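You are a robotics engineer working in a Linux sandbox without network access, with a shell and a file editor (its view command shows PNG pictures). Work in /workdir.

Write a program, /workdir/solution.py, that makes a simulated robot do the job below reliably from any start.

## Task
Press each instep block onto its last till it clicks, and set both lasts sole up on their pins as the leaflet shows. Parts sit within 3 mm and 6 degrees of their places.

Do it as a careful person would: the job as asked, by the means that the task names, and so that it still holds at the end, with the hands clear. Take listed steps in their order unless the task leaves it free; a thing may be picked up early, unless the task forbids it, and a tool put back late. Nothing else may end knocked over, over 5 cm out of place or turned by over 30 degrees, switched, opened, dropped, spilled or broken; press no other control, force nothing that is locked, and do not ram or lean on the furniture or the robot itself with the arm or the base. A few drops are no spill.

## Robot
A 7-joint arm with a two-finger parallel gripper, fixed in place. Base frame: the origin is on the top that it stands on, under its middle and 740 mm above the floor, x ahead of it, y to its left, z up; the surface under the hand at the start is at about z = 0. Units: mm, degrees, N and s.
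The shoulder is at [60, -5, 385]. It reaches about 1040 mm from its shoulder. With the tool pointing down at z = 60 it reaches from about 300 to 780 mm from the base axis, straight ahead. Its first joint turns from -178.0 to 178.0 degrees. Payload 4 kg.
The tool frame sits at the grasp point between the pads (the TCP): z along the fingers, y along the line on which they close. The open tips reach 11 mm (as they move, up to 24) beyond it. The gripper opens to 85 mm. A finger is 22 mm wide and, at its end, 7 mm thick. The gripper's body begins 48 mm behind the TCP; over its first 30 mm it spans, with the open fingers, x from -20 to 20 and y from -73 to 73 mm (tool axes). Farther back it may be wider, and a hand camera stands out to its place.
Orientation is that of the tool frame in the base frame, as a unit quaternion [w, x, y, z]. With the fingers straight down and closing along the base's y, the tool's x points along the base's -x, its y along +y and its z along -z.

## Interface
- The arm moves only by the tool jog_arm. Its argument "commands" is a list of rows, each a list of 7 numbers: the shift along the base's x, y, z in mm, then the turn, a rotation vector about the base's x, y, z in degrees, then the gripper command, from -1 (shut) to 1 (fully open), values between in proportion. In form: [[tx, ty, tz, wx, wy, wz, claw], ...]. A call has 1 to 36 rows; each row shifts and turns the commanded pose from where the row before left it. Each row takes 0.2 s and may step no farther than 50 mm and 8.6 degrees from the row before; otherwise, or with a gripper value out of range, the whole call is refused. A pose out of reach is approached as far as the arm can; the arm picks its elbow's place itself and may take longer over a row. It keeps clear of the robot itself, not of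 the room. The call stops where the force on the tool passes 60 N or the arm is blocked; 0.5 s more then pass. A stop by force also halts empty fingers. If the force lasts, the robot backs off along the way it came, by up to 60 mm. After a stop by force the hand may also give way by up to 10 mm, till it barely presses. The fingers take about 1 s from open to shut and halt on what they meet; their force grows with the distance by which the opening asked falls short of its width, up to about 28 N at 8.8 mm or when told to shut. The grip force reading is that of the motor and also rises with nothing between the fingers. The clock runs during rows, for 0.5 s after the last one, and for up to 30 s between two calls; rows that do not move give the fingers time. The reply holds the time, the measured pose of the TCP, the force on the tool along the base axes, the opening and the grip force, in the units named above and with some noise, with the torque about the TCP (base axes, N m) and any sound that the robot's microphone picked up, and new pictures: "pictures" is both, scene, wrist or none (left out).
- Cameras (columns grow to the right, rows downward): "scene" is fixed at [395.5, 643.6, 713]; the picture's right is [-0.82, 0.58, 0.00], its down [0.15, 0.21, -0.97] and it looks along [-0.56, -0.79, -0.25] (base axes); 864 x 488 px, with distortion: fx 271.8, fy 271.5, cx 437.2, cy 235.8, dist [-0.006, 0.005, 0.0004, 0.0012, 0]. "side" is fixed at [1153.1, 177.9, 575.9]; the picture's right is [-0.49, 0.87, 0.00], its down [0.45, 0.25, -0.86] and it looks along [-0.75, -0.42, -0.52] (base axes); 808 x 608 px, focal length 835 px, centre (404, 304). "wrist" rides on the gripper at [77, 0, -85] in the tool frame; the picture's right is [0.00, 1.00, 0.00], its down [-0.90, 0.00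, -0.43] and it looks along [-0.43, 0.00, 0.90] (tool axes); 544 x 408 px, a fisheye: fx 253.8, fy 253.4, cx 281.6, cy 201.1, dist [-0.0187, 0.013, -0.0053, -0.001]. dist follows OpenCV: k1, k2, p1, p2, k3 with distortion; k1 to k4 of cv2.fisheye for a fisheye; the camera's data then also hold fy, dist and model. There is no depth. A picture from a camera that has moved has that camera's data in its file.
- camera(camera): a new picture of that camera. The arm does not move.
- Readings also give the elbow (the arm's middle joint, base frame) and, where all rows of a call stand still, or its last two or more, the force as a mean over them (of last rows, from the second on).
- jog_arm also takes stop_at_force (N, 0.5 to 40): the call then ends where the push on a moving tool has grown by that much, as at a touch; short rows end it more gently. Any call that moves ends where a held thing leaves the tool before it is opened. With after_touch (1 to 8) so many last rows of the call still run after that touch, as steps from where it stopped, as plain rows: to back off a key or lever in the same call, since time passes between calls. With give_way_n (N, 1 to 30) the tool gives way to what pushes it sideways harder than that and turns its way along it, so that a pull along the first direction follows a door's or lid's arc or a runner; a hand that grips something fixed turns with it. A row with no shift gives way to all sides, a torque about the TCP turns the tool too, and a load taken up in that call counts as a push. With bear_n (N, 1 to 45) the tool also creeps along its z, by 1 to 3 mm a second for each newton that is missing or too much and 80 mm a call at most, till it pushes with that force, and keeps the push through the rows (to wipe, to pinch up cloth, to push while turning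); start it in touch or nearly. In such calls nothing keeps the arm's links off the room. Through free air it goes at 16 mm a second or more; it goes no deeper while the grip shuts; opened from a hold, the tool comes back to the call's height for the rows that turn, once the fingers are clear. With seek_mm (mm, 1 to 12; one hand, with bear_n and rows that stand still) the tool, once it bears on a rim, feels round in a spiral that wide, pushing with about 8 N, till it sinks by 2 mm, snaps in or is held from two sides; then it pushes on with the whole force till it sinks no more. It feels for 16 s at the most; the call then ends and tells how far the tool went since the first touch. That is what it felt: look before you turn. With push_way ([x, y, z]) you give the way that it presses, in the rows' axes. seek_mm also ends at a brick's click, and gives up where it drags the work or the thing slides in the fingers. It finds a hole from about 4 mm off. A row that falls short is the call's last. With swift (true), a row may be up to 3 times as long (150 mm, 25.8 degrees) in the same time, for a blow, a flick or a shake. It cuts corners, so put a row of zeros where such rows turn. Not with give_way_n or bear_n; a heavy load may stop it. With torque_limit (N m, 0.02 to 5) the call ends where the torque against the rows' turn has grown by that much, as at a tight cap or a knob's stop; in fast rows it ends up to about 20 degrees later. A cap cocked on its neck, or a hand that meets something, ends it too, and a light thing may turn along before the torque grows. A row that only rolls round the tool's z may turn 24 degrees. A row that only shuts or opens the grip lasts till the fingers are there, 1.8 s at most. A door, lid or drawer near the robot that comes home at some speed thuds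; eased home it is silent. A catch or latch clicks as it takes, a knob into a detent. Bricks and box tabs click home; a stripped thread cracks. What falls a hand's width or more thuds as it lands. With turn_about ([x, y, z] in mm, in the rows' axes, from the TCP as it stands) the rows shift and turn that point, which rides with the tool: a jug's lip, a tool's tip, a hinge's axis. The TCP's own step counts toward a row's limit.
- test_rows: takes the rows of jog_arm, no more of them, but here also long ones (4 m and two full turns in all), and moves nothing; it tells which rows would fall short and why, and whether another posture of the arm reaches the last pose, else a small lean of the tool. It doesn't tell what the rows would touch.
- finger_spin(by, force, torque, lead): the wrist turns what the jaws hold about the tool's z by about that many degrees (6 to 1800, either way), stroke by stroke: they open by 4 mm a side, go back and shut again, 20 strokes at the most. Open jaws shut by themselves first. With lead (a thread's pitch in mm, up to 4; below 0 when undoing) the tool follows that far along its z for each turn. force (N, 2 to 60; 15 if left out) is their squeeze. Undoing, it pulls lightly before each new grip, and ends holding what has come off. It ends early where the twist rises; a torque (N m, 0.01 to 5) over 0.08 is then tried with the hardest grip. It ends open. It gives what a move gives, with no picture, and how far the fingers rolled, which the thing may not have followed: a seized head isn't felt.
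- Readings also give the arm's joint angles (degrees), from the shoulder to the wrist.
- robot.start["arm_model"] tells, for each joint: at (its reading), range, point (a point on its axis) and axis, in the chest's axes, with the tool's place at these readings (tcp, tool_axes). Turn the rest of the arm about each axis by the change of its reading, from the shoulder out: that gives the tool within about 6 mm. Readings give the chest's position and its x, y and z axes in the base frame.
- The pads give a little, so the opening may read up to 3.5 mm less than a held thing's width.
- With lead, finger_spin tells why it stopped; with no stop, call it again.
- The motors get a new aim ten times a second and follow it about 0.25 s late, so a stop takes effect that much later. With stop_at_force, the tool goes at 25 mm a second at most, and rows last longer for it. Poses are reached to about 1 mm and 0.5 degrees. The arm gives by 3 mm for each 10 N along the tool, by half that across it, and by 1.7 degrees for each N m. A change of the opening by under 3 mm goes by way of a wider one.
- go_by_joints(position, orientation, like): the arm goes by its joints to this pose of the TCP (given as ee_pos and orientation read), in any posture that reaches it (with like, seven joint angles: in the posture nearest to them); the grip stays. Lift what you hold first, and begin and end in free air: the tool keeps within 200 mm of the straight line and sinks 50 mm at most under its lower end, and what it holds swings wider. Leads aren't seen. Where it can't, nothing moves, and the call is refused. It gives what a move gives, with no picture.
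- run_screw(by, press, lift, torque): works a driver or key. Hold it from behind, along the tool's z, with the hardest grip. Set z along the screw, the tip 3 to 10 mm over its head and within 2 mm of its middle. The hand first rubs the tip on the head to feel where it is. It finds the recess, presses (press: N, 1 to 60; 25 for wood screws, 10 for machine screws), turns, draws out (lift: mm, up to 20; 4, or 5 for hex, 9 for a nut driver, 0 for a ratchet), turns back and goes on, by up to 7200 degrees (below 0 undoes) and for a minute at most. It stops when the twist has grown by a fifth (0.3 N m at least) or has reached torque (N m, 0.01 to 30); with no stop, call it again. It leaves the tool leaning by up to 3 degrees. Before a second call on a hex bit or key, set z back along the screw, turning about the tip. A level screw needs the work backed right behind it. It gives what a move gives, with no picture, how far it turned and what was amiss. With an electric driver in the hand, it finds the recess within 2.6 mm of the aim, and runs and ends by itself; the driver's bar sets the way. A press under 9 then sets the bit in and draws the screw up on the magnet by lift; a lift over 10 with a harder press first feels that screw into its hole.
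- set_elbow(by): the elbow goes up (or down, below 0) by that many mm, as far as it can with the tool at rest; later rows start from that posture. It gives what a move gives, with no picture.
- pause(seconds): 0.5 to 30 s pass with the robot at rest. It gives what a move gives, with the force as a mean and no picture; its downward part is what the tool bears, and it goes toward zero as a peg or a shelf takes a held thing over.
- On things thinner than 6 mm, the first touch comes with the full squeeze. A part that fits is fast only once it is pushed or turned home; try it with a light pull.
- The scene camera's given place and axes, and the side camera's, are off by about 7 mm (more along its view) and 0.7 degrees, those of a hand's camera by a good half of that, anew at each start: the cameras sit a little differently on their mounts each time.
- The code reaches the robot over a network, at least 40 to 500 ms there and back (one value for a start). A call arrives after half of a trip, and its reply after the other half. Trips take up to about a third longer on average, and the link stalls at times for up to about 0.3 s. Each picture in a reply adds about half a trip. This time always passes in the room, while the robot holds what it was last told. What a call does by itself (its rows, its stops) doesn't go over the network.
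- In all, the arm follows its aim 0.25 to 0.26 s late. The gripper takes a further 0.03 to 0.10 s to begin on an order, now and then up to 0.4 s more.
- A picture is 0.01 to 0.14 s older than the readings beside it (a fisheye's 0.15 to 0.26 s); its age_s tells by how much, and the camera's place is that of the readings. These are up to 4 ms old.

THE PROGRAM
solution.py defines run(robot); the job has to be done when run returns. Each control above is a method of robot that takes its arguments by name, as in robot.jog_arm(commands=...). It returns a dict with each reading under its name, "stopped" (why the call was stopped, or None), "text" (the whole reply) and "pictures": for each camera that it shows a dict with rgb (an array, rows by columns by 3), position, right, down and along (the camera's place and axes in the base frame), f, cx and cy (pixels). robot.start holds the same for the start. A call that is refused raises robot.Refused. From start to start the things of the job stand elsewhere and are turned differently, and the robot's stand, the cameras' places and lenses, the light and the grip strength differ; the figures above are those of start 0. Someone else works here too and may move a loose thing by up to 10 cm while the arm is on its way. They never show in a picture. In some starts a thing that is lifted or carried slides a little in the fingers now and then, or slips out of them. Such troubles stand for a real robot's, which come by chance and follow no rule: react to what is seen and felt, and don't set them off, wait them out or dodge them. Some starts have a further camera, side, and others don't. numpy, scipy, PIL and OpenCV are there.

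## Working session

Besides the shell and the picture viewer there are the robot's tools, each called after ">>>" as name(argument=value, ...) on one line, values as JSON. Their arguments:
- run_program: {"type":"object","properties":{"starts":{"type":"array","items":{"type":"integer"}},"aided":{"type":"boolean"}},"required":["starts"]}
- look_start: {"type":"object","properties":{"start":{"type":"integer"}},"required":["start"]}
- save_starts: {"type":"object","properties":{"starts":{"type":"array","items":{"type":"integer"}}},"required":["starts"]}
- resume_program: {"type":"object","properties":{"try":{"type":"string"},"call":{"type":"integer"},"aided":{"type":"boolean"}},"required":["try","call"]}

Start 0 reads:
time_s: 0.0
ee_pos: [513.9, -176.7, 378.9]
orientation: [0.0, 0.0, 1.0, 0.0]
ft_force: [-0.7, -0.4, -0.1]
wrist_torque: [-0.01, -0.02, 0.02]
finger_gap: 85.3
grasp_force: 0.0
joint angles: [4.4, 29.0, 42.5, 79.4, -19.5, 79.0, -141.9]
elbow: [269.4, 12.1, 751.2]
chest position: [-0.1, 0.1, 384.7]
chest axes: [[1.0, -0.0004, 0.0], [0.0004, 1.0, 0.0], [0.0, 0.0, 1.0]]
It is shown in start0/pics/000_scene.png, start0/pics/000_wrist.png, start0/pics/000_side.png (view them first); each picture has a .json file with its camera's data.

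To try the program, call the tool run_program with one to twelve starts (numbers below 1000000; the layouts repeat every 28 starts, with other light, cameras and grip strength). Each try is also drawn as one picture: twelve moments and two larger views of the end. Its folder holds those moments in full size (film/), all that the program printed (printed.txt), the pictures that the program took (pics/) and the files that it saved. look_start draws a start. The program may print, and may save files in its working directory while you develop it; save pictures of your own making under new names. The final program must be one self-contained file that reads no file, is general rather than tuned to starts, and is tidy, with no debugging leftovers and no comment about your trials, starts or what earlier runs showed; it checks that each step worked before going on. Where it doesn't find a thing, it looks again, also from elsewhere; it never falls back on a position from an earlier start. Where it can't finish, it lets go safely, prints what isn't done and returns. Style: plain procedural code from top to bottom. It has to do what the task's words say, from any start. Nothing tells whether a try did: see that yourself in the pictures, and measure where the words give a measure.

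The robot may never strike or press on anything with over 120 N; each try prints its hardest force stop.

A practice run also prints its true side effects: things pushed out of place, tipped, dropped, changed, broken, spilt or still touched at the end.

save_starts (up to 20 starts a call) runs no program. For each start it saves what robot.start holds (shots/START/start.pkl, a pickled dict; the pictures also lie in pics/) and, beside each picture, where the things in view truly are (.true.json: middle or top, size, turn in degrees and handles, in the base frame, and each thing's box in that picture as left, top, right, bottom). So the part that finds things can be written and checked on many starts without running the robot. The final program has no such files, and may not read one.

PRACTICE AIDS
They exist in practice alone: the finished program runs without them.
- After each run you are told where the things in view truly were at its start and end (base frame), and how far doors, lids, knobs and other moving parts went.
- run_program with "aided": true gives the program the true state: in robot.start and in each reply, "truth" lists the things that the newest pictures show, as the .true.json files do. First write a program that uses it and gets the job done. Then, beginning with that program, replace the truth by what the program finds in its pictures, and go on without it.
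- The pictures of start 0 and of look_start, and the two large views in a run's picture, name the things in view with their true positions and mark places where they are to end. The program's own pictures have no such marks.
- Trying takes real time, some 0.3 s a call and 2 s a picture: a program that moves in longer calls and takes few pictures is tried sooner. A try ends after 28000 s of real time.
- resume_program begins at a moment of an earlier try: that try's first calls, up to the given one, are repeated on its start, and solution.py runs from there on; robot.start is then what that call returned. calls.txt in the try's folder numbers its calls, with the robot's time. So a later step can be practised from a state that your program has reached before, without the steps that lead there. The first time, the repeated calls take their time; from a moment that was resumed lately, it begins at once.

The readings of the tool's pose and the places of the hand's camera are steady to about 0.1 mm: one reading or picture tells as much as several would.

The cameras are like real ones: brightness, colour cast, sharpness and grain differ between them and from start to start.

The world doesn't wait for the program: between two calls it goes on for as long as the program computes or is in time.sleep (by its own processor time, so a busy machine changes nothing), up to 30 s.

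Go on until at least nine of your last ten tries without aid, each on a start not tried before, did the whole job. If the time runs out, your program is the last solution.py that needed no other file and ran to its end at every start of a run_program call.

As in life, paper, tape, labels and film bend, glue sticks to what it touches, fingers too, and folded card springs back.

```bash
cd /workdir; ls -laR . | head -50; cat start0/pics/*.json
```

```text
.:
total 16
drwxr-xr-x  4 agent agent 4096 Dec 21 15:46 .
drwxr-xr-x 22 root  root  4096 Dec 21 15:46 ..
drwxr-xr-x  2 agent agent 4096 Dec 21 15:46 pics
drwxr-xr-x  3 agent agent 4096 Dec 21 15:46 start0

./pics:
total 8
drwxr-xr-x 2 agent agent 4096 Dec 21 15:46 .
drwxr-xr-x 4 agent agent 4096 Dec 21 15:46 ..

./start0:
total 12
drwxr-xr-x 3 agent agent 4096 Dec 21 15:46 .
drwxr-xr-x 4 agent agent 4096 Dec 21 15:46 ..
drwxr-xr-x 2 agent agent 4096 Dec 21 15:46 pics

./start0/pics:
total 1404
drwxr-xr-x 2 agent agent   4096 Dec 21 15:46 .
drwxr-xr-x 3 agent agent   4096 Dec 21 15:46 ..
-rw-r--r-- 1 agent agent    271 Jan  1  1970 000_scene.json
-rw-r--r-- 1 agent agent 483405 Jan  1  1970 000_scene.png
-rw-r--r-- 1 agent agent    196 Jan  1  1970 000_side.json
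-rw-r--r-- 1 agent agent 647226 Jan  1  1970 000_side.png
-rw-r--r-- 1 agent agent    268 Jan  1  1970 000_wrist.json
-rw-r--r-- 1 agent agent 275932 Jan  1  1970 000_wrist.png
{"position": [395.5, 643.6, 713.0], "right": [-0.8166, 0.5771, 0.0], "down": [0.1468, 0.2077, -0.9671], "along": [-0.5582, -0.7898, -0.2543], "f": 271.8, "cx": 437.2, "cy": 235.8, "fy": 271.5, "dist": [-0.006, 0.005, 0.0004, 0.0012, 0], "model": "radial", "age_s": 0.032}{"position": [1153.1, 177.9, 575.9], "right": [-0.4874, 0.8732, 0.0], "down": [0.4509, 0.2517, -0.8563], "along": [-0.7477, -0.4174, -0.5164], "f": 835.2, "cx": 404.0, "cy": 304.0, "age_s": 0.037}{"position": [437.6, -176.1, 463.5], "right": [0.001, 1.0, 0.0002], "down": [0.9035, -0.001, 0.4285], "along": [0.4285, -0.0003, -0.9035], "f": 253.8, "cx": 281.6, "cy": 201.1, "fy": 253.4, "dist": [-0.0187, 0.013, -0.0053, -0.001], "model": "fisheye", "age_s": 0.179}
```

View /workdir/start0/pics/000_scene.png

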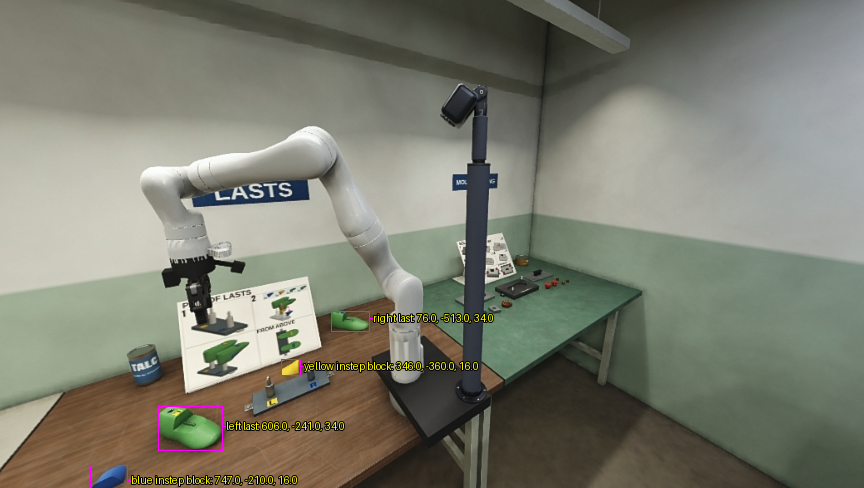

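View /workdir/start0/pics/000_wrist.png

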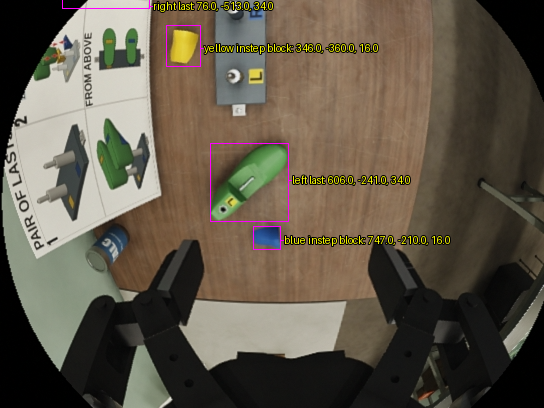

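View /workdir/start0/pics/000_side.png

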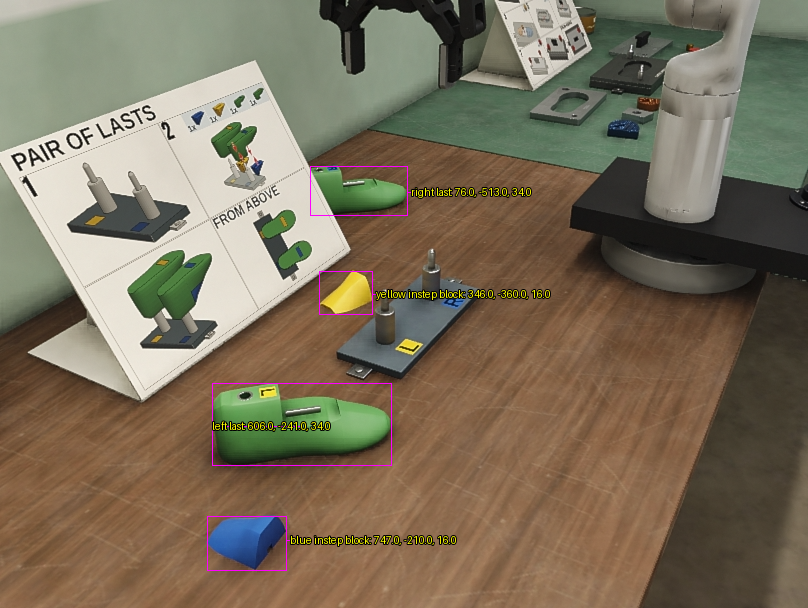

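>>> save_starts(starts=[0,1,2,3,4,5,6,7,8,9,10,11,12,13,14,15,16,17,18,19])

```text
shots/0: start.pkl, pics/000_scene.true.json, pics/000_wrist.true.json, pics/000_side.true.json
shots/1: start.pkl, pics/000_scene.true.json, pics/000_wrist.true.json, pics/000_side.true.json
shots/2: start.pkl, pics/000_scene.true.json, pics/000_wrist.true.json, pics/000_side.true.json
shots/3: start.pkl, pics/000_scene.true.json, pics/000_wrist.true.json, pics/000_side.true.json
shots/4: start.pkl, pics/000_scene.true.json, pics/000_wrist.true.json, pics/000_side.true.json
shots/5: start.pkl, pics/000_scene.true.json, pics/000_wrist.true.json, pics/000_side.true.json
shots/6: start.pkl, pics/000_scene.true.json, pics/000_wrist.true.json, pics/000_side.true.json
shots/7: start.pkl, pics/000_scene.true.json, pics/000_wrist.true.json, pics/000_side.true.json
shots/8: start.pkl, pics/000_scene.true.json, pics/000_wrist.true.json, pics/000_side.true.json
shots/9: start.pkl, pics/000_scene.true.json, pics/000_wrist.true.json, pics/000_side.true.json
shots/10: start.pkl, pics/000_scene.true.json, pics/000_wrist.true.json, pics/000_side.true.json
shots/11: start.pkl, pics/000_scene.true.json, pics/000_wrist.true.json, pics/000_side.true.json
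shots/12: start.pkl, pics/000_scene.true.json, pics/000_wrist.true.json, pics/000_side.true.json
shots/13: start.pkl, pics/000_scene.true.json, pics/000_wrist.true.json, pics/000_side.true.json
shots/14: start.pkl, pics/000_scene.true.json, pics/000_wrist.true.json, pics/000_side.true.json
shots/15: start.pkl, pics/000_scene.true.json, pics/000_wrist.true.json, pics/000_side.true.json
shots/16: start.pkl, pics/000_scene.true.json, pics/000_wrist.true.json, pics/000_side.true.json
shots/17: start.pkl, pics/000_scene.true.json, pics/000_wrist.true.json, pics/000_side.true.json
shots/18: start.pkl, pics/000_scene.true.json, pics/000_wrist.true.json, pics/000_side.true.json
shots/19: start.pkl, pics/000_scene.true.json, pics/000_wrist.true.json, pics/000_side.true.json
```

```bash
cd /workdir; ls shots shots/0 shots/0/pics; cat shots/0/pics/*.true.json; python3 -c "
import pickle
d=pickle.load(open('shots/0/start.pkl','rb'))
for k,v in d.items():
    if k!='pictures': print(k,v)
    else:
        for c,p in v.items(): print(c,{a:(b if a!='rgb' else b.shape) for a,b in p.items()})
"; nproc; free -g; python3 -V; pip list 2>/dev/null
```

```text
shots:
0
1
10
11
12
13
14
15
16
17
18
19
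2
3
4
5
6
7
8
9

shots/0:
pics
start.pkl

shots/0/pics:
000_scene.json
000_scene.png
000_scene.true.json
000_side.json
000_side.png
000_side.true.json
000_wrist.json
000_wrist.png
000_wrist.true.json
{"time_s": 0.0, "things": [{"name": "left last", "centre": [606.0, -241.0, 34.0], "size": [68.0, 181.0, 69.0], "yaw": 42.0, "tilt": 0, "foot_top_z": [0.0, 69.0], "box": [158, 406, 222, 450]}, {"name": "right last", "centre": [76.0, -513.0, 34.0], "size": [68.0, 181.0, 69.0], "yaw": 45.0, "tilt": 0, "foot_top_z": [0.0, 69.0], "box": [331, 311, 369, 331]}, {"name": "yellow instep block", "centre": [346.0, -360.0, 16.0], "size": [50.0, 57.0, 32.0], "yaw": -105.0, "tilt": 0, "foot_top_z": [0.0, 32.0], "box": [281, 359, 300, 375]}, {"name": "blue instep block", "centre": [747.0, -210.0, 16.0], "size": [50.0, 57.0, 32.0], "yaw": -176.0, "tilt": 0, "foot_top_z": [0.0, 32.0], "box": [90, 465, 127, 493]}]}{"time_s": 0.0, "things": [{"name": "left last", "centre": [606.0, -241.0, 34.0], "size": [68.0, 181.0, 69.0], "yaw": 42.0, "tilt": 0, "foot_top_z": [0.0, 69.0], "box": [212, 383, 391, 465]}, {"name": "right last", "centre": [76.0, -513.0, 34.0], "size": [68.0, 181.0, 69.0], "yaw": 45.0, "tilt": 0, "foot_top_z": [0.0, 69.0], "box": [310, 166, 407, 215]}, {"name": "yellow instep block", "centre": [346.0, -360.0, 16.0], "size": [50.0, 57.0, 32.0], "yaw": -105.0, "tilt": 0, "foot_top_z": [0.0, 32.0], "box": [319, 271, 372, 314]}, {"name": "blue instep block", "centre": [747.0, -210.0, 16.0], "size": [50.0, 57.0, 32.0], "yaw": -176.0, "tilt": 0, "foot_top_z": [0.0, 32.0], "box": [207, 516, 286, 570]}]}{"time_s": 0.0, "things": [{"name": "left last", "centre": [606.0, -241.0, 34.0], "size": [68.0, 181.0, 69.0], "yaw": 42.0, "tilt": 0, "foot_top_z": [0.0, 69.0], "box": [210, 143, 288, 221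]}, {"name": "right last", "centre": [76.0, -513.0, 34.0], "size": [68.0, 181.0, 69.0], "yaw": 45.0, "tilt": 0, "foot_top_z": [0.0, 69.0], "box": [62, -60, 149, 8]}, {"name": "yellow instep block", "centre": [346.0, -360.0, 16.0], "size": [50.0, 57.0, 32.0], "yaw": -105.0, "tilt": 0, "foot_top_z": [0.0, 32.0], "box": [166, 25, 200, 66]}, {"name": "blue instep block", "centre": [747.0, -210.0, 16.0], "size": [50.0, 57.0, 32.0], "yaw": -176.0, "tilt": 0, "foot_top_z": [0.0, 32.0], "box": [253, 226, 280, 249]}]}stopped None
text time_s: 0.0
ee_pos: [513.9, -176.7, 378.9]
orientation: [0.0, 0.0, 1.0, 0.0]
ft_force: [-0.7, -0.4, -0.1]
wrist_torque: [-0.01, -0.02, 0.02]
finger_gap: 85.3
grasp_force: 0.0
joint angles: [4.4, 29.0, 42.5, 79.4, -19.5, 79.0, -141.9]
elbow: [269.4, 12.1, 751.2]
chest position: [-0.1, 0.1, 384.7]
chest axes: [[1.0, -0.0004, 0.0], [0.0004, 1.0, 0.0], [0.0, 0.0, 1.0]]
time_s 0.0
ee_pos [513.9, -176.7, 378.9]
orientation [0.0, 0.0, 1.0, 0.0]
ft_force [-0.7, -0.4, -0.1]
wrist_torque [-0.01, -0.02, 0.02]
finger_gap 85.3
grasp_force 0.0
joint angles [4.4, 29.0, 42.5, 79.4, -19.5, 79.0, -141.9]
elbow [269.4, 12.1, 751.2]
chest position [-0.1, 0.1, 384.7]
chest axes [[1.0, -0.0004, 0.0], [0.0004, 1.0, 0.0], [0.0, 0.0, 1.0]]
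scene {'position': array([395.5, 643.6, 713. ]), 'right': array([-0.8166,  0.5771,  0.    ]), 'down': array([ 0.1468,  0.2077, -0.9671]), 'along': array([-0.5582, -0.7898, -0.2543]), 'f': 271.8, 'cx': 437.2, 'cy': 235.8, 'fy': 271.5, 'dist': array([-0.006 ,  0.005 ,  0.0004,  0.0012,  0.    ]), 'model': 'radial', 'age_s': 0.032, 'rgb': (488, 864, 3)}
wrist {'position': array([ 437.6, -176.1,  463.5]), 'right': array([1.e-03, 1.e+00, 2.e-04]), 'down': array([ 0.9035, -0.001 ,  0.4285]), 'along': array([ 4.285e-01, -3.000e-04, -9.035e-01]), 'f': 253.8, 'cx': 281.6, 'cy': 201.1, 'fy': 253.4, 'dist': array([-0.0187,  0.013 , -0.0053, -0.001 ]), 'model': 'fisheye', 'age_s': 0.179, 'rgb': (408, 544, 3)}
side {'position': array([1153.1,  177.9,  575.9]), 'right': array([-0.4874,  0.8732,  0.    ]), 'down': array([ 0.4509,  0.2517, -0.8563]), 'along': array([-0.7477, -0.4174, -0.5164]), 'f': 835.2, 'cx': 404.0, 'cy': 304.0, 'age_s': 0.037, 'rgb': (608, 808, 3)}
arm_model {'at': [4.42, 29.01, 42.49, 79.45, -19.5, 78.96, -141.86], 'range': [[-175.0, 175.0], [-126.0, 126.0], [-175.0, 175.0], [2.0, 145.0], [-175.0, 175.0], [-117.0, 117.0], [-175.0, 175.0]], 'point': [[60.0, 0.0, -128.3], [60.4, -5.4, 0.0], [162.6, -3.9, 184.0], [267.8, 9.0, 365.9], [432.0, -112.4, 323.9], [513.9, -176.5, 303.7], [514.0, -176.4, 136.2]], 'axis': [[0.0, 0.0, 1.0], [-0.077, 0.997, 0.0], [-0.4835, -0.0374, -0.8745], [0.5322, 0.7807, -0.3276], [-0.7718, 0.6064, 0.1914], [0.6179, 0.7863, 0.0], [-0.0001, 0.0, 1.0]], 'slides': [False, False, False, False, False, False, False], 'tcp': [514.0, -176.4, -5.8], 'tool_axes': [[-1.0, 0.0004, -0.0001], [0.0004, 1.0, 0.0], [0.0001, 0.0, -1.0]]}
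2
               total        used        free      shared  buff/cache   available
Mem:               3           0           3           0           0           3
Swap:              0           0           0
Python 3.13.15
```

```bash
cd /workdir; mkdir -p v; python3 -c "
from PIL import Image
im=Image.open('shots/0/pics/000_side.png')
im.crop((0,50,400,410)).resize((1400,1260),Image.LANCZOS).save('v/a.png')
im.crop((190,230,490,590)).resize((1200,1440),Image.LANCZOS).save('v/b.png')
import cv2,scipy,numpy; print(cv2.__version__,scipy.__version__,numpy.__version__)
"
```

```text
4.12.0 1.16.1 2.3.5
```

View /workdir/v/a.png

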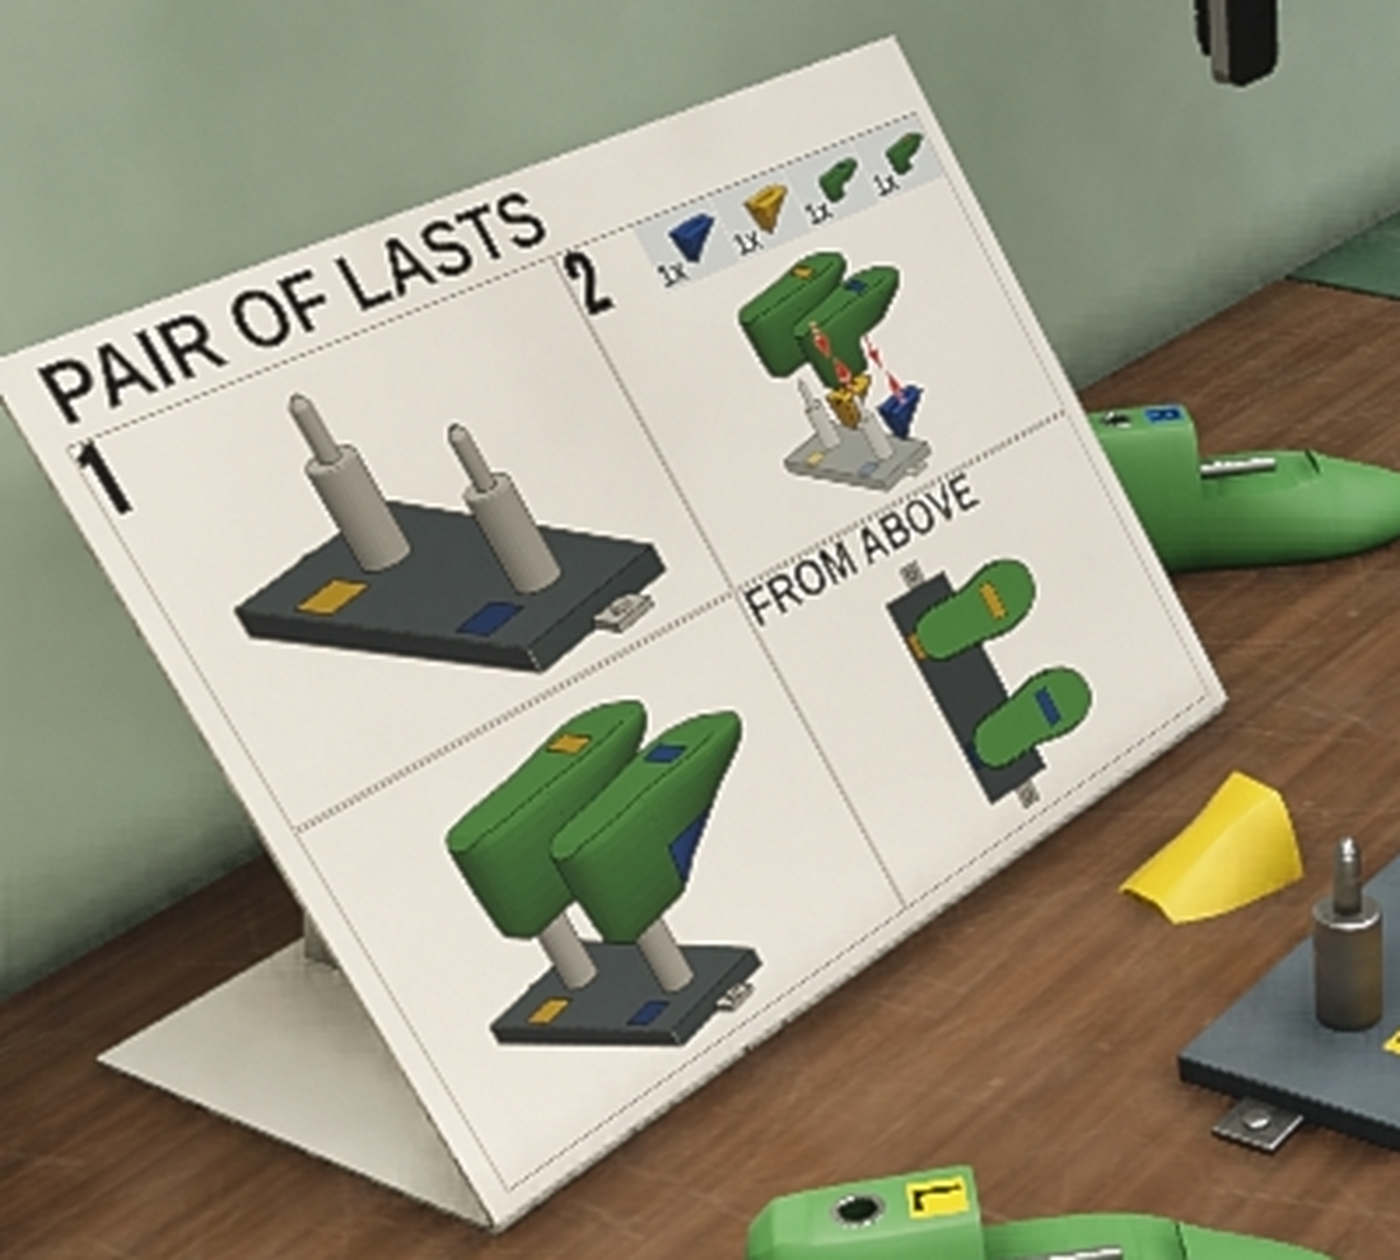

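View /workdir/v/b.png

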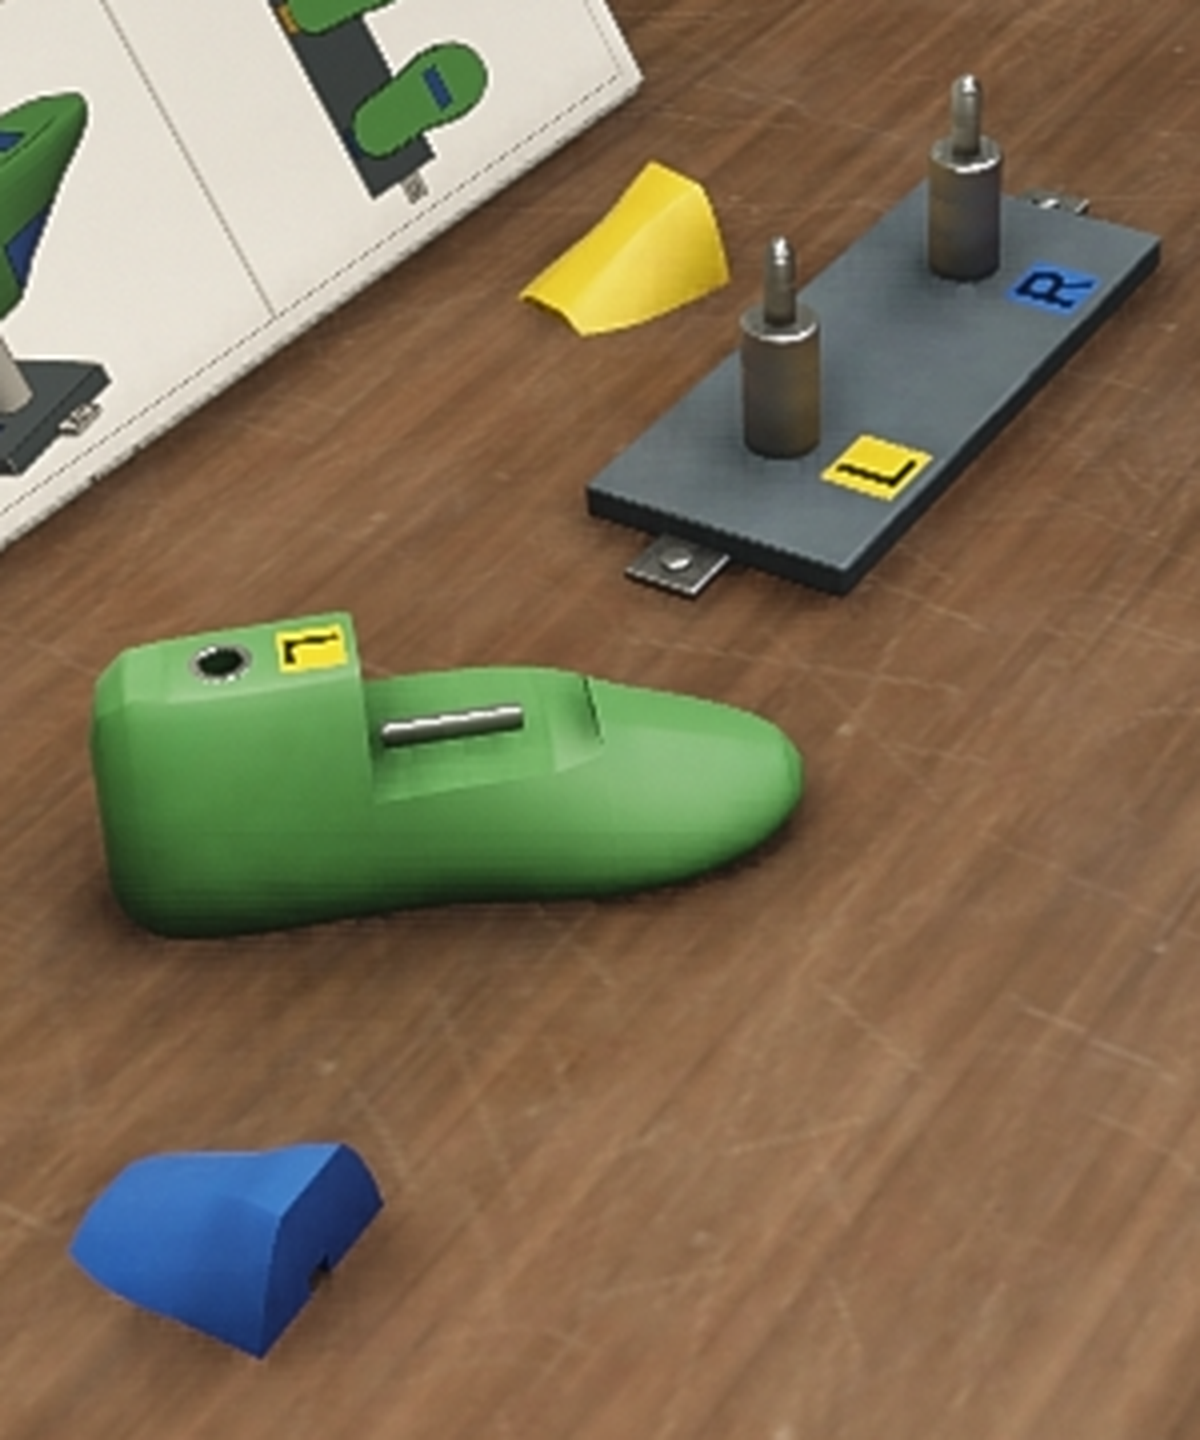

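>>> look_start(start=1)

```text
time_s: 0.0
ee_pos: [539.2, -70.3, 302.5]
orientation: [0.0, -0.001, 1.0, 0.0]
ft_force: [0.6, 0.4, 0.3]
wrist_torque: [-0.02, -0.01, 0.01]
finger_gap: 85.2
grasp_force: 0.1
joint angles: [23.3, 35.9, 52.7, 89.1, -29.8, 70.0, -145.4]
elbow: [297.3, 91.8, 723.4]
chest position: [0.0, 0.1, 384.8]
chest axes: [[1.0, 0.0, 0.0], [0.0, 1.0, 0.0], [0.0, 0.0, 1.0]]
pictures: runs/002_start1/pics/000_scene.png, runs/002_start1/pics/000_wrist.png, runs/002_start1/pics/000_side.png
```

```bash
cd /workdir; python3 -c "
from PIL import Image
import json,os,pickle
for g in range(0,20,6):
    W=Image.new('RGB',(808*2,608*3))
    for i,s in enumerate(range(g,min(g+6,20))):
        W.paste(Image.open(f'shots/{s}/pics/000_side.png'),(808*(i%2),608*(i//2)))
    W.save(f'v/side{g}.png')
for g in range(0,20,12):
    W=Image.new('RGB',(544*3,408*4))
    for i,s in enumerate(range(g,min(g+12,20))):
        W.paste(Image.open(f'shots/{s}/pics/000_wrist.png'),(544*(i%3),408*(i//3)))
    W.save(f'v/wr{g}.png')
for s in range(20):
    d=pickle.load(open(f'shots/{s}/start.pkl','rb'))
    T={}
    for c in ['scene','side','wrist']:
        for t in json.load(open(f'shots/{s}/pics/000_{c}.true.json'))['things']: T[t['name']]=t
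    print(s,d['ee_pos'],d['joint angles'],d['chest position'],d['arm_model']['point'][1])
    for n,t in sorted(T.items()): print('    ',n,t['centre'],t['size'],t['yaw'],t['tilt'],t['foot_top_z'])
"
```

```text
0 [513.9, -176.7, 378.9] [4.4, 29.0, 42.5, 79.4, -19.5, 79.0, -141.9] [-0.1, 0.1, 384.7] [60.4, -5.4, 0.0]
     blue instep block [747.0, -210.0, 16.0] [50.0, 57.0, 32.0] -176.0 0 [0.0, 32.0]
     left last [606.0, -241.0, 34.0] [68.0, 181.0, 69.0] 42.0 0 [0.0, 69.0]
     right last [76.0, -513.0, 34.0] [68.0, 181.0, 69.0] 45.0 0 [0.0, 69.0]
     yellow instep block [346.0, -360.0, 16.0] [50.0, 57.0, 32.0] -105.0 0 [0.0, 32.0]
1 [539.2, -70.3, 302.5] [23.3, 35.9, 52.7, 89.1, -29.8, 70.0, -145.4] [0.0, 0.1, 384.8] [62.1, -4.9, 0.0]
     blue instep block [511.0, 19.0, 16.0] [50.0, 57.0, 32.0] 137.0 0 [0.0, 32.0]
     last leaflet [555.0, -192.0, 133.0] [420.0, 193.0, 265.0] -134.0 0 [0.0, 265.0]
     left last [525.0, 200.0, 34.0] [68.0, 181.0, 69.0] 69.0 0 [0.0, 69.0]
     right last [333.0, -152.0, 34.0] [68.0, 181.0, 69.0] -62.0 0 [0.0, 69.0]
     yellow instep block [168.0, -240.0, 16.0] [50.0, 57.0, 32.0] -115.0 0 [0.0, 32.0]
2 [521.2, -57.0, 286.0] [26.2, 34.9, 53.1, 94.7, -30.1, 65.9, -145.2] [0.2, 0.2, 384.8] [62.4, -4.8, 0.0]
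     blue instep block [539.0, 247.0, 16.0] [50.0, 57.0, 32.0] -111.0 0 [0.0, 32.0]
     last leaflet [562.0, -251.0, 133.0] [420.0, 193.0, 265.0] -134.0 0 [0.0, 265.0]
     left last [520.0, 57.0, 34.0] [68.0, 181.0, 69.0] -130.0 0 [0.0, 69.0]
     right last [264.0, -285.0, 34.0] [68.0, 181.0, 69.0] -50.0 0 [0.0, 69.0]
     sealed talc tin [849.0, 7.0, 60.0] [66.0, 66.0, 120.0] -123.0 0 [0.0, 120.0]
     yellow instep block [42.0, -226.0, 16.0] [50.0, 57.0, 32.0] 6.0 0 [0.0, 32.0]
3 [543.6, 2.8, 289.1] [-32.3, 42.1, -57.5, 88.0, 36.9, 70.2, 148.9] [-0.0, 0.1, 384.8] [57.1, -4.5, 0.0]
     blue instep block [721.0, -175.0, 16.0] [50.0, 57.0, 32.0] -40.0 0 [0.0, 32.0]
     left last [717.0, -383.0, 34.0] [68.0, 181.0, 69.0] 87.0 0 [0.0, 69.0]
     right last [213.0, -330.0, 34.0] [68.0, 181.0, 69.0] -51.0 0 [0.0, 69.0]
     yellow instep block [4.0, -266.0, 16.0] [50.0, 57.0, 32.0] 141.0 0 [0.0, 32.0]
4 [365.0, -246.1, 294.4] [-28.3, 18.6, 14.1, 106.7, -5.4, 55.3, -135.3] [-0.1, 0.0, 384.7] [57.5, -4.7, 0.0]
     blue instep block [473.0, 54.0, 16.0] [50.0, 57.0, 32.0] -75.0 0 [0.0, 32.0]
     left last [353.0, 145.0, 34.0] [68.0, 181.0, 69.0] 168.0 0 [0.0, 69.0]
     right last [689.0, -185.0, 34.0] [68.0, 181.0, 69.0] 127.0 0 [0.0, 69.0]
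     yellow instep block [694.0, -330.0, 16.0] [50.0, 57.0, 32.0] -170.0 0 [0.0, 32.0]
5 [530.8, -116.6, 312.6] [16.6, 34.6, 50.6, 87.9, -27.7, 70.8, -141.7] [-0.1, -0.0, 384.8] [61.5, -5.2, 0.0]
     blue instep block [542.0, 142.0, 16.0] [50.0, 57.0, 32.0] 55.0 0 [0.0, 32.0]
     last leaflet [558.0, -197.0, 133.0] [420.0, 193.0, 265.0] -135.0 0 [0.0, 265.0]
     left last [484.0, 244.0, 34.0] [68.0, 181.0, 69.0] -65.0 0 [0.0, 69.0]
     right last [305.0, -126.0, 34.0] [68.0, 181.0, 69.0] 71.0 0 [0.0, 69.0]
     sealed talc tin [849.0, 78.0, 60.0] [66.0, 66.0, 120.0] -123.0 0 [0.0, 120.0]
     yellow instep block [8.0, -236.0, 16.0] [50.0, 57.0, 32.0] -63.0 0 [0.0, 32.0]
6 [502.2, -207.3, 319.0] [-4.1, 30.6, 33.8, 86.1, -17.7, 68.6, -139.4] [-0.0, 0.0, 384.7] [59.6, -5.4, 0.0]
     blue instep block [397.0, -362.0, 16.0] [50.0, 57.0, 32.0] -116.0 0 [0.0, 32.0]
     last leaflet [414.0, -576.0, 133.0] [420.0, 193.0, 265.0] 178.0 0 [0.0, 265.0]
     left last [793.0, -322.0, 34.0] [68.0, 181.0, 69.0] -114.0 0 [0.0, 69.0]
     right last [241.0, -358.0, 34.0] [68.0, 181.0, 69.0] -147.0 0 [0.0, 69.0]
     yellow instep block [102.0, -281.0, 16.0] [50.0, 57.0, 32.0] 119.0 0 [0.0, 32.0]
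7 [526.1, -136.4, 309.5] [12.9, 34.1, 48.0, 88.1, -26.3, 69.7, -140.5] [-0.1, -0.0, 384.8] [61.2, -5.2, 0.0]
     blue instep block [818.0, -247.0, 16.0] [50.0, 57.0, 32.0] -139.0 0 [0.0, 32.0]
     last leaflet [461.0, -460.0, 133.0] [420.0, 193.0, 265.0] -177.0 0 [0.0, 265.0]
     left last [624.0, 18.0, 34.0] [68.0, 181.0, 69.0] 64.0 0 [0.0, 69.0]
     right last [333.0, -247.0, 34.0] [68.0, 181.0, 69.0] 52.0 0 [0.0, 69.0]
     yellow instep block [104.0, -354.0, 16.0] [50.0, 57.0, 32.0] -45.0 0 [0.0, 32.0]
8 [546.2, 37.8, 324.9] [-30.5, 43.9, -66.0, 83.4, 40.3, 78.6, 142.7] [-0.1, 0.1, 384.9] [57.3, -4.6, 0.0]
     blue instep block [853.0, -134.0, 16.0] [50.0, 57.0, 32.0] -10.0 0 [0.0, 32.0]
     left last [694.0, -278.0, 34.0] [68.0, 181.0, 69.0] 23.0 0 [0.0, 69.0]
     right last [96.0, -268.0, 34.0] [68.0, 181.0, 69.0] 11.0 0 [0.0, 69.0]
     yellow instep block [419.0, -310.0, 16.0] [50.0, 57.0, 32.0] -47.0 0 [0.0, 32.0]
9 [244.1, -485.6, 282.6] [-67.6, 34.3, 3.0, 82.1, -1.9, 63.6, -109.1] [-0.0, -0.0, 384.8] [55.0, -2.0, 0.0]
     blue instep block [644.0, -317.0, 16.0] [50.0, 57.0, 32.0] -76.0 0 [0.0, 32.0]
     last leaflet [386.0, -571.0, 133.0] [420.0, 193.0, 265.0] -179.0 0 [0.0, 265.0]
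     left last [532.0, -213.0, 34.0] [68.0, 181.0, 69.0] 7.0 0 [0.0, 69.0]
     right last [217.0, -368.0, 34.0] [68.0, 181.0, 69.0] -113.0 0 [0.0, 69.0]
     yellow instep block [12.0, -298.0, 16.0] [50.0, 57.0, 32.0] -76.0 0 [0.0, 32.0]
10 [452.6, 83.5, 361.3] [-34.5, 32.2, -72.6, 95.7, 31.6, 75.9, 136.3] [-0.1, -0.1, 384.9] [57.0, -4.4, 0.0]
     blue instep block [546.0, 127.0, 16.0] [50.0, 57.0, 32.0] -10.0 0 [0.0, 32.0]
     last leaflet [527.0, -189.0, 133.0] [420.0, 193.0, 265.0] -137.0 0 [0.0, 265.0]
     left last [674.0, 227.0, 34.0] [68.0, 181.0, 69.0] -11.0 0 [0.0, 69.0]
     right last [292.0, -110.0, 34.0] [68.0, 181.0, 69.0] 125.0 0 [0.0, 69.0]
     yellow instep block [128.0, -243.0, 16.0] [50.0, 57.0, 32.0] 145.0 0 [0.0, 32.0]
11 [543.1, 53.2, 296.3] [-28.0, 44.5, -62.9, 86.7, 40.5, 73.8, 140.3] [-0.1, -0.1, 384.8] [57.5, -4.7, 0.0]
     blue instep block [271.0, 737.0, 16.0] [50.0, 57.0, 32.0] 96.0 0 [0.0, 32.0]
     last leaflet [565.0, 376.0, 133.0] [420.0, 193.0, 265.0] -95.0 0 [0.0, 265.0]
     left last [307.0, 505.0, 34.0] [68.0, 181.0, 69.0] -148.0 0 [0.0, 69.0]
     right last [372.0, 248.0, 34.0] [68.0, 181.0, 69.0] 18.0 0 [0.0, 69.0]
     yellow instep block [386.0, -65.0, 16.0] [50.0, 57.0, 32.0] -143.0 0 [0.0, 32.0]
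12 [529.9, -121.0, 357.7] [16.1, 31.8, 51.2, 82.8, -25.0, 77.1, -143.6] [0.1, -0.2, 384.7] [61.5, -5.2, 0.0]
     blue instep block [733.0, 214.0, 16.0] [50.0, 57.0, 32.0] 21.0 0 [0.0, 32.0]
     last leaflet [575.0, -179.0, 133.0] [420.0, 193.0, 265.0] -140.0 0 [0.0, 265.0]
     left last [474.0, 240.0, 34.0] [68.0, 181.0, 69.0] -152.0 0 [0.0, 69.0]
     right last [191.0, -230.0, 34.0] [68.0, 181.0, 69.0] -172.0 0 [0.0, 69.0]
     yellow instep block [361.0, -107.0, 16.0] [50.0, 57.0, 32.0] 76.0 0 [0.0, 32.0]
13 [361.8, -291.9, 346.5] [-41.3, 18.3, 3.9, 95.8, -1.3, 66.0, -134.4] [0.2, 0.0, 384.7] [56.5, -4.0, 0.0]
     blue instep block [736.0, 343.0, 16.0] [50.0, 57.0, 32.0] 143.0 0 [0.0, 32.0]
     last leaflet [664.0, -162.0, 133.0] [420.0, 193.0, 265.0] -135.0 0 [0.0, 265.0]
     left last [539.0, 8.0, 34.0] [68.0, 181.0, 69.0] -173.0 0 [0.0, 69.0]
     right last [375.0, -131.0, 34.0] [68.0, 181.0, 69.0] 118.0 0 [0.0, 69.0]
     yellow instep block [182.0, -281.0, 16.0] [50.0, 57.0, 32.0] -55.0 0 [0.0, 32.0]
14 [448.6, 307.1, 375.9] [33.0, 27.2, -8.3, 76.8, 3.9, 76.3, 138.7] [0.2, -0.0, 385.0] [62.9, -4.5, 0.0]
     blue instep block [549.0, 607.0, 16.0] [50.0, 57.0, 32.0] -2.0 0 [0.0, 32.0]
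     last leaflet [489.0, 252.0, 133.0] [420.0, 193.0, 265.0] -133.0 0 [0.0, 265.0]
     left last [275.0, 663.0, 34.0] [68.0, 181.0, 69.0] -92.0 0 [0.0, 69.0]
     right last [333.0, 370.0, 34.0] [68.0, 181.0, 69.0] -34.0 0 [0.0, 69.0]
     yellow instep block [41.0, 310.0, 16.0] [50.0, 57.0, 32.0] -82.0 0 [0.0, 32.0]
15 [-47.5, 423.4, 331.6] [93.7, 22.3, -14.6, 93.8, 6.1, 64.7, 70.2] [-0.1, -0.0, 384.7] [65.4, 0.3, 0.0]
     blue instep block [285.0, 722.0, 16.0] [50.0, 57.0, 32.0] -107.0 0 [0.0, 32.0]
     left last [329.0, 593.0, 34.0] [68.0, 181.0, 69.0] 75.0 0 [0.0, 69.0]
     right last [357.0, 267.0, 34.0] [68.0, 181.0, 69.0] 154.0 0 [0.0, 69.0]
     yellow instep block [387.0, 110.0, 16.0] [50.0, 57.0, 32.0] -51.0 0 [0.0, 32.0]
16 [456.2, 295.5, 373.3] [27.3, 27.7, -15.0, 77.1, 7.1, 76.0, 137.6] [0.0, 0.1, 384.9] [62.5, -4.8, 0.0]
     blue instep block [723.0, 503.0, 16.0] [50.0, 57.0, 32.0] -13.0 0 [0.0, 32.0]
     left last [633.0, 313.0, 34.0] [68.0, 181.0, 69.0] 131.0 0 [0.0, 69.0]
     right last [491.0, 27.0, 34.0] [68.0, 181.0, 69.0] -17.0 0 [0.0, 69.0]
     yellow instep block [196.0, -221.0, 16.0] [50.0, 57.0, 32.0] 178.0 0 [0.0, 32.0]
17 [211.6, 395.4, 286.0] [64.4, 23.2, -6.1, 101.2, 2.9, 55.8, 108.3] [-0.1, -0.0, 384.8] [64.8, -2.3, 0.0]
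     blue instep block [366.0, 617.0, 16.0] [50.0, 57.0, 32.0] -10.0 0 [0.0, 32.0]
     last leaflet [564.0, 398.0, 133.0] [420.0, 193.0, 265.0] -90.0 0 [0.0, 265.0]
     left last [256.0, 497.0, 34.0] [68.0, 181.0, 69.0] 100.0 0 [0.0, 69.0]
     right last [392.0, 149.0, 34.0] [68.0, 181.0, 69.0] -164.0 0 [0.0, 69.0]
     yellow instep block [461.0, -100.0, 16.0] [50.0, 57.0, 32.0] 153.0 0 [0.0, 32.0]
18 [537.9, -71.2, 362.0] [17.3, 29.1, 42.1, 82.5, -19.7, 75.9, -154.1] [-0.2, 0.1, 384.8] [61.6, -5.1, 0.0]
     blue instep block [664.0, 341.0, 16.0] [50.0, 57.0, 32.0] 29.0 0 [0.0, 32.0]
     last leaflet [605.0, -196.0, 133.0] [420.0, 193.0, 265.0] -133.0 0 [0.0, 265.0]
     left last [602.0, 193.0, 34.0] [68.0, 181.0, 69.0] -84.0 0 [0.0, 69.0]
     right last [355.0, -115.0, 34.0] [68.0, 181.0, 69.0] -115.0 0 [0.0, 69.0]
     yellow instep block [205.0, -216.0, 16.0] [50.0, 57.0, 32.0] -54.0 0 [0.0, 32.0]
19 [585.2, -43.3, 299.2] [20.8, 39.7, 46.3, 79.9, -29.0, 72.5, -152.5] [-0.2, 0.0, 384.8] [61.9, -5.0, 0.0]
     blue instep block [807.0, -285.0, 16.0] [50.0, 57.0, 32.0] 143.0 0 [0.0, 32.0]
     left last [611.0, -325.0, 34.0] [68.0, 181.0, 69.0] -52.0 0 [0.0, 69.0]
     right last [354.0, -329.0, 34.0] [68.0, 181.0, 69.0] -126.0 0 [0.0, 69.0]
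     yellow instep block [137.0, -254.0, 16.0] [50.0, 57.0, 32.0] 129.0 0 [0.0, 32.0]
```

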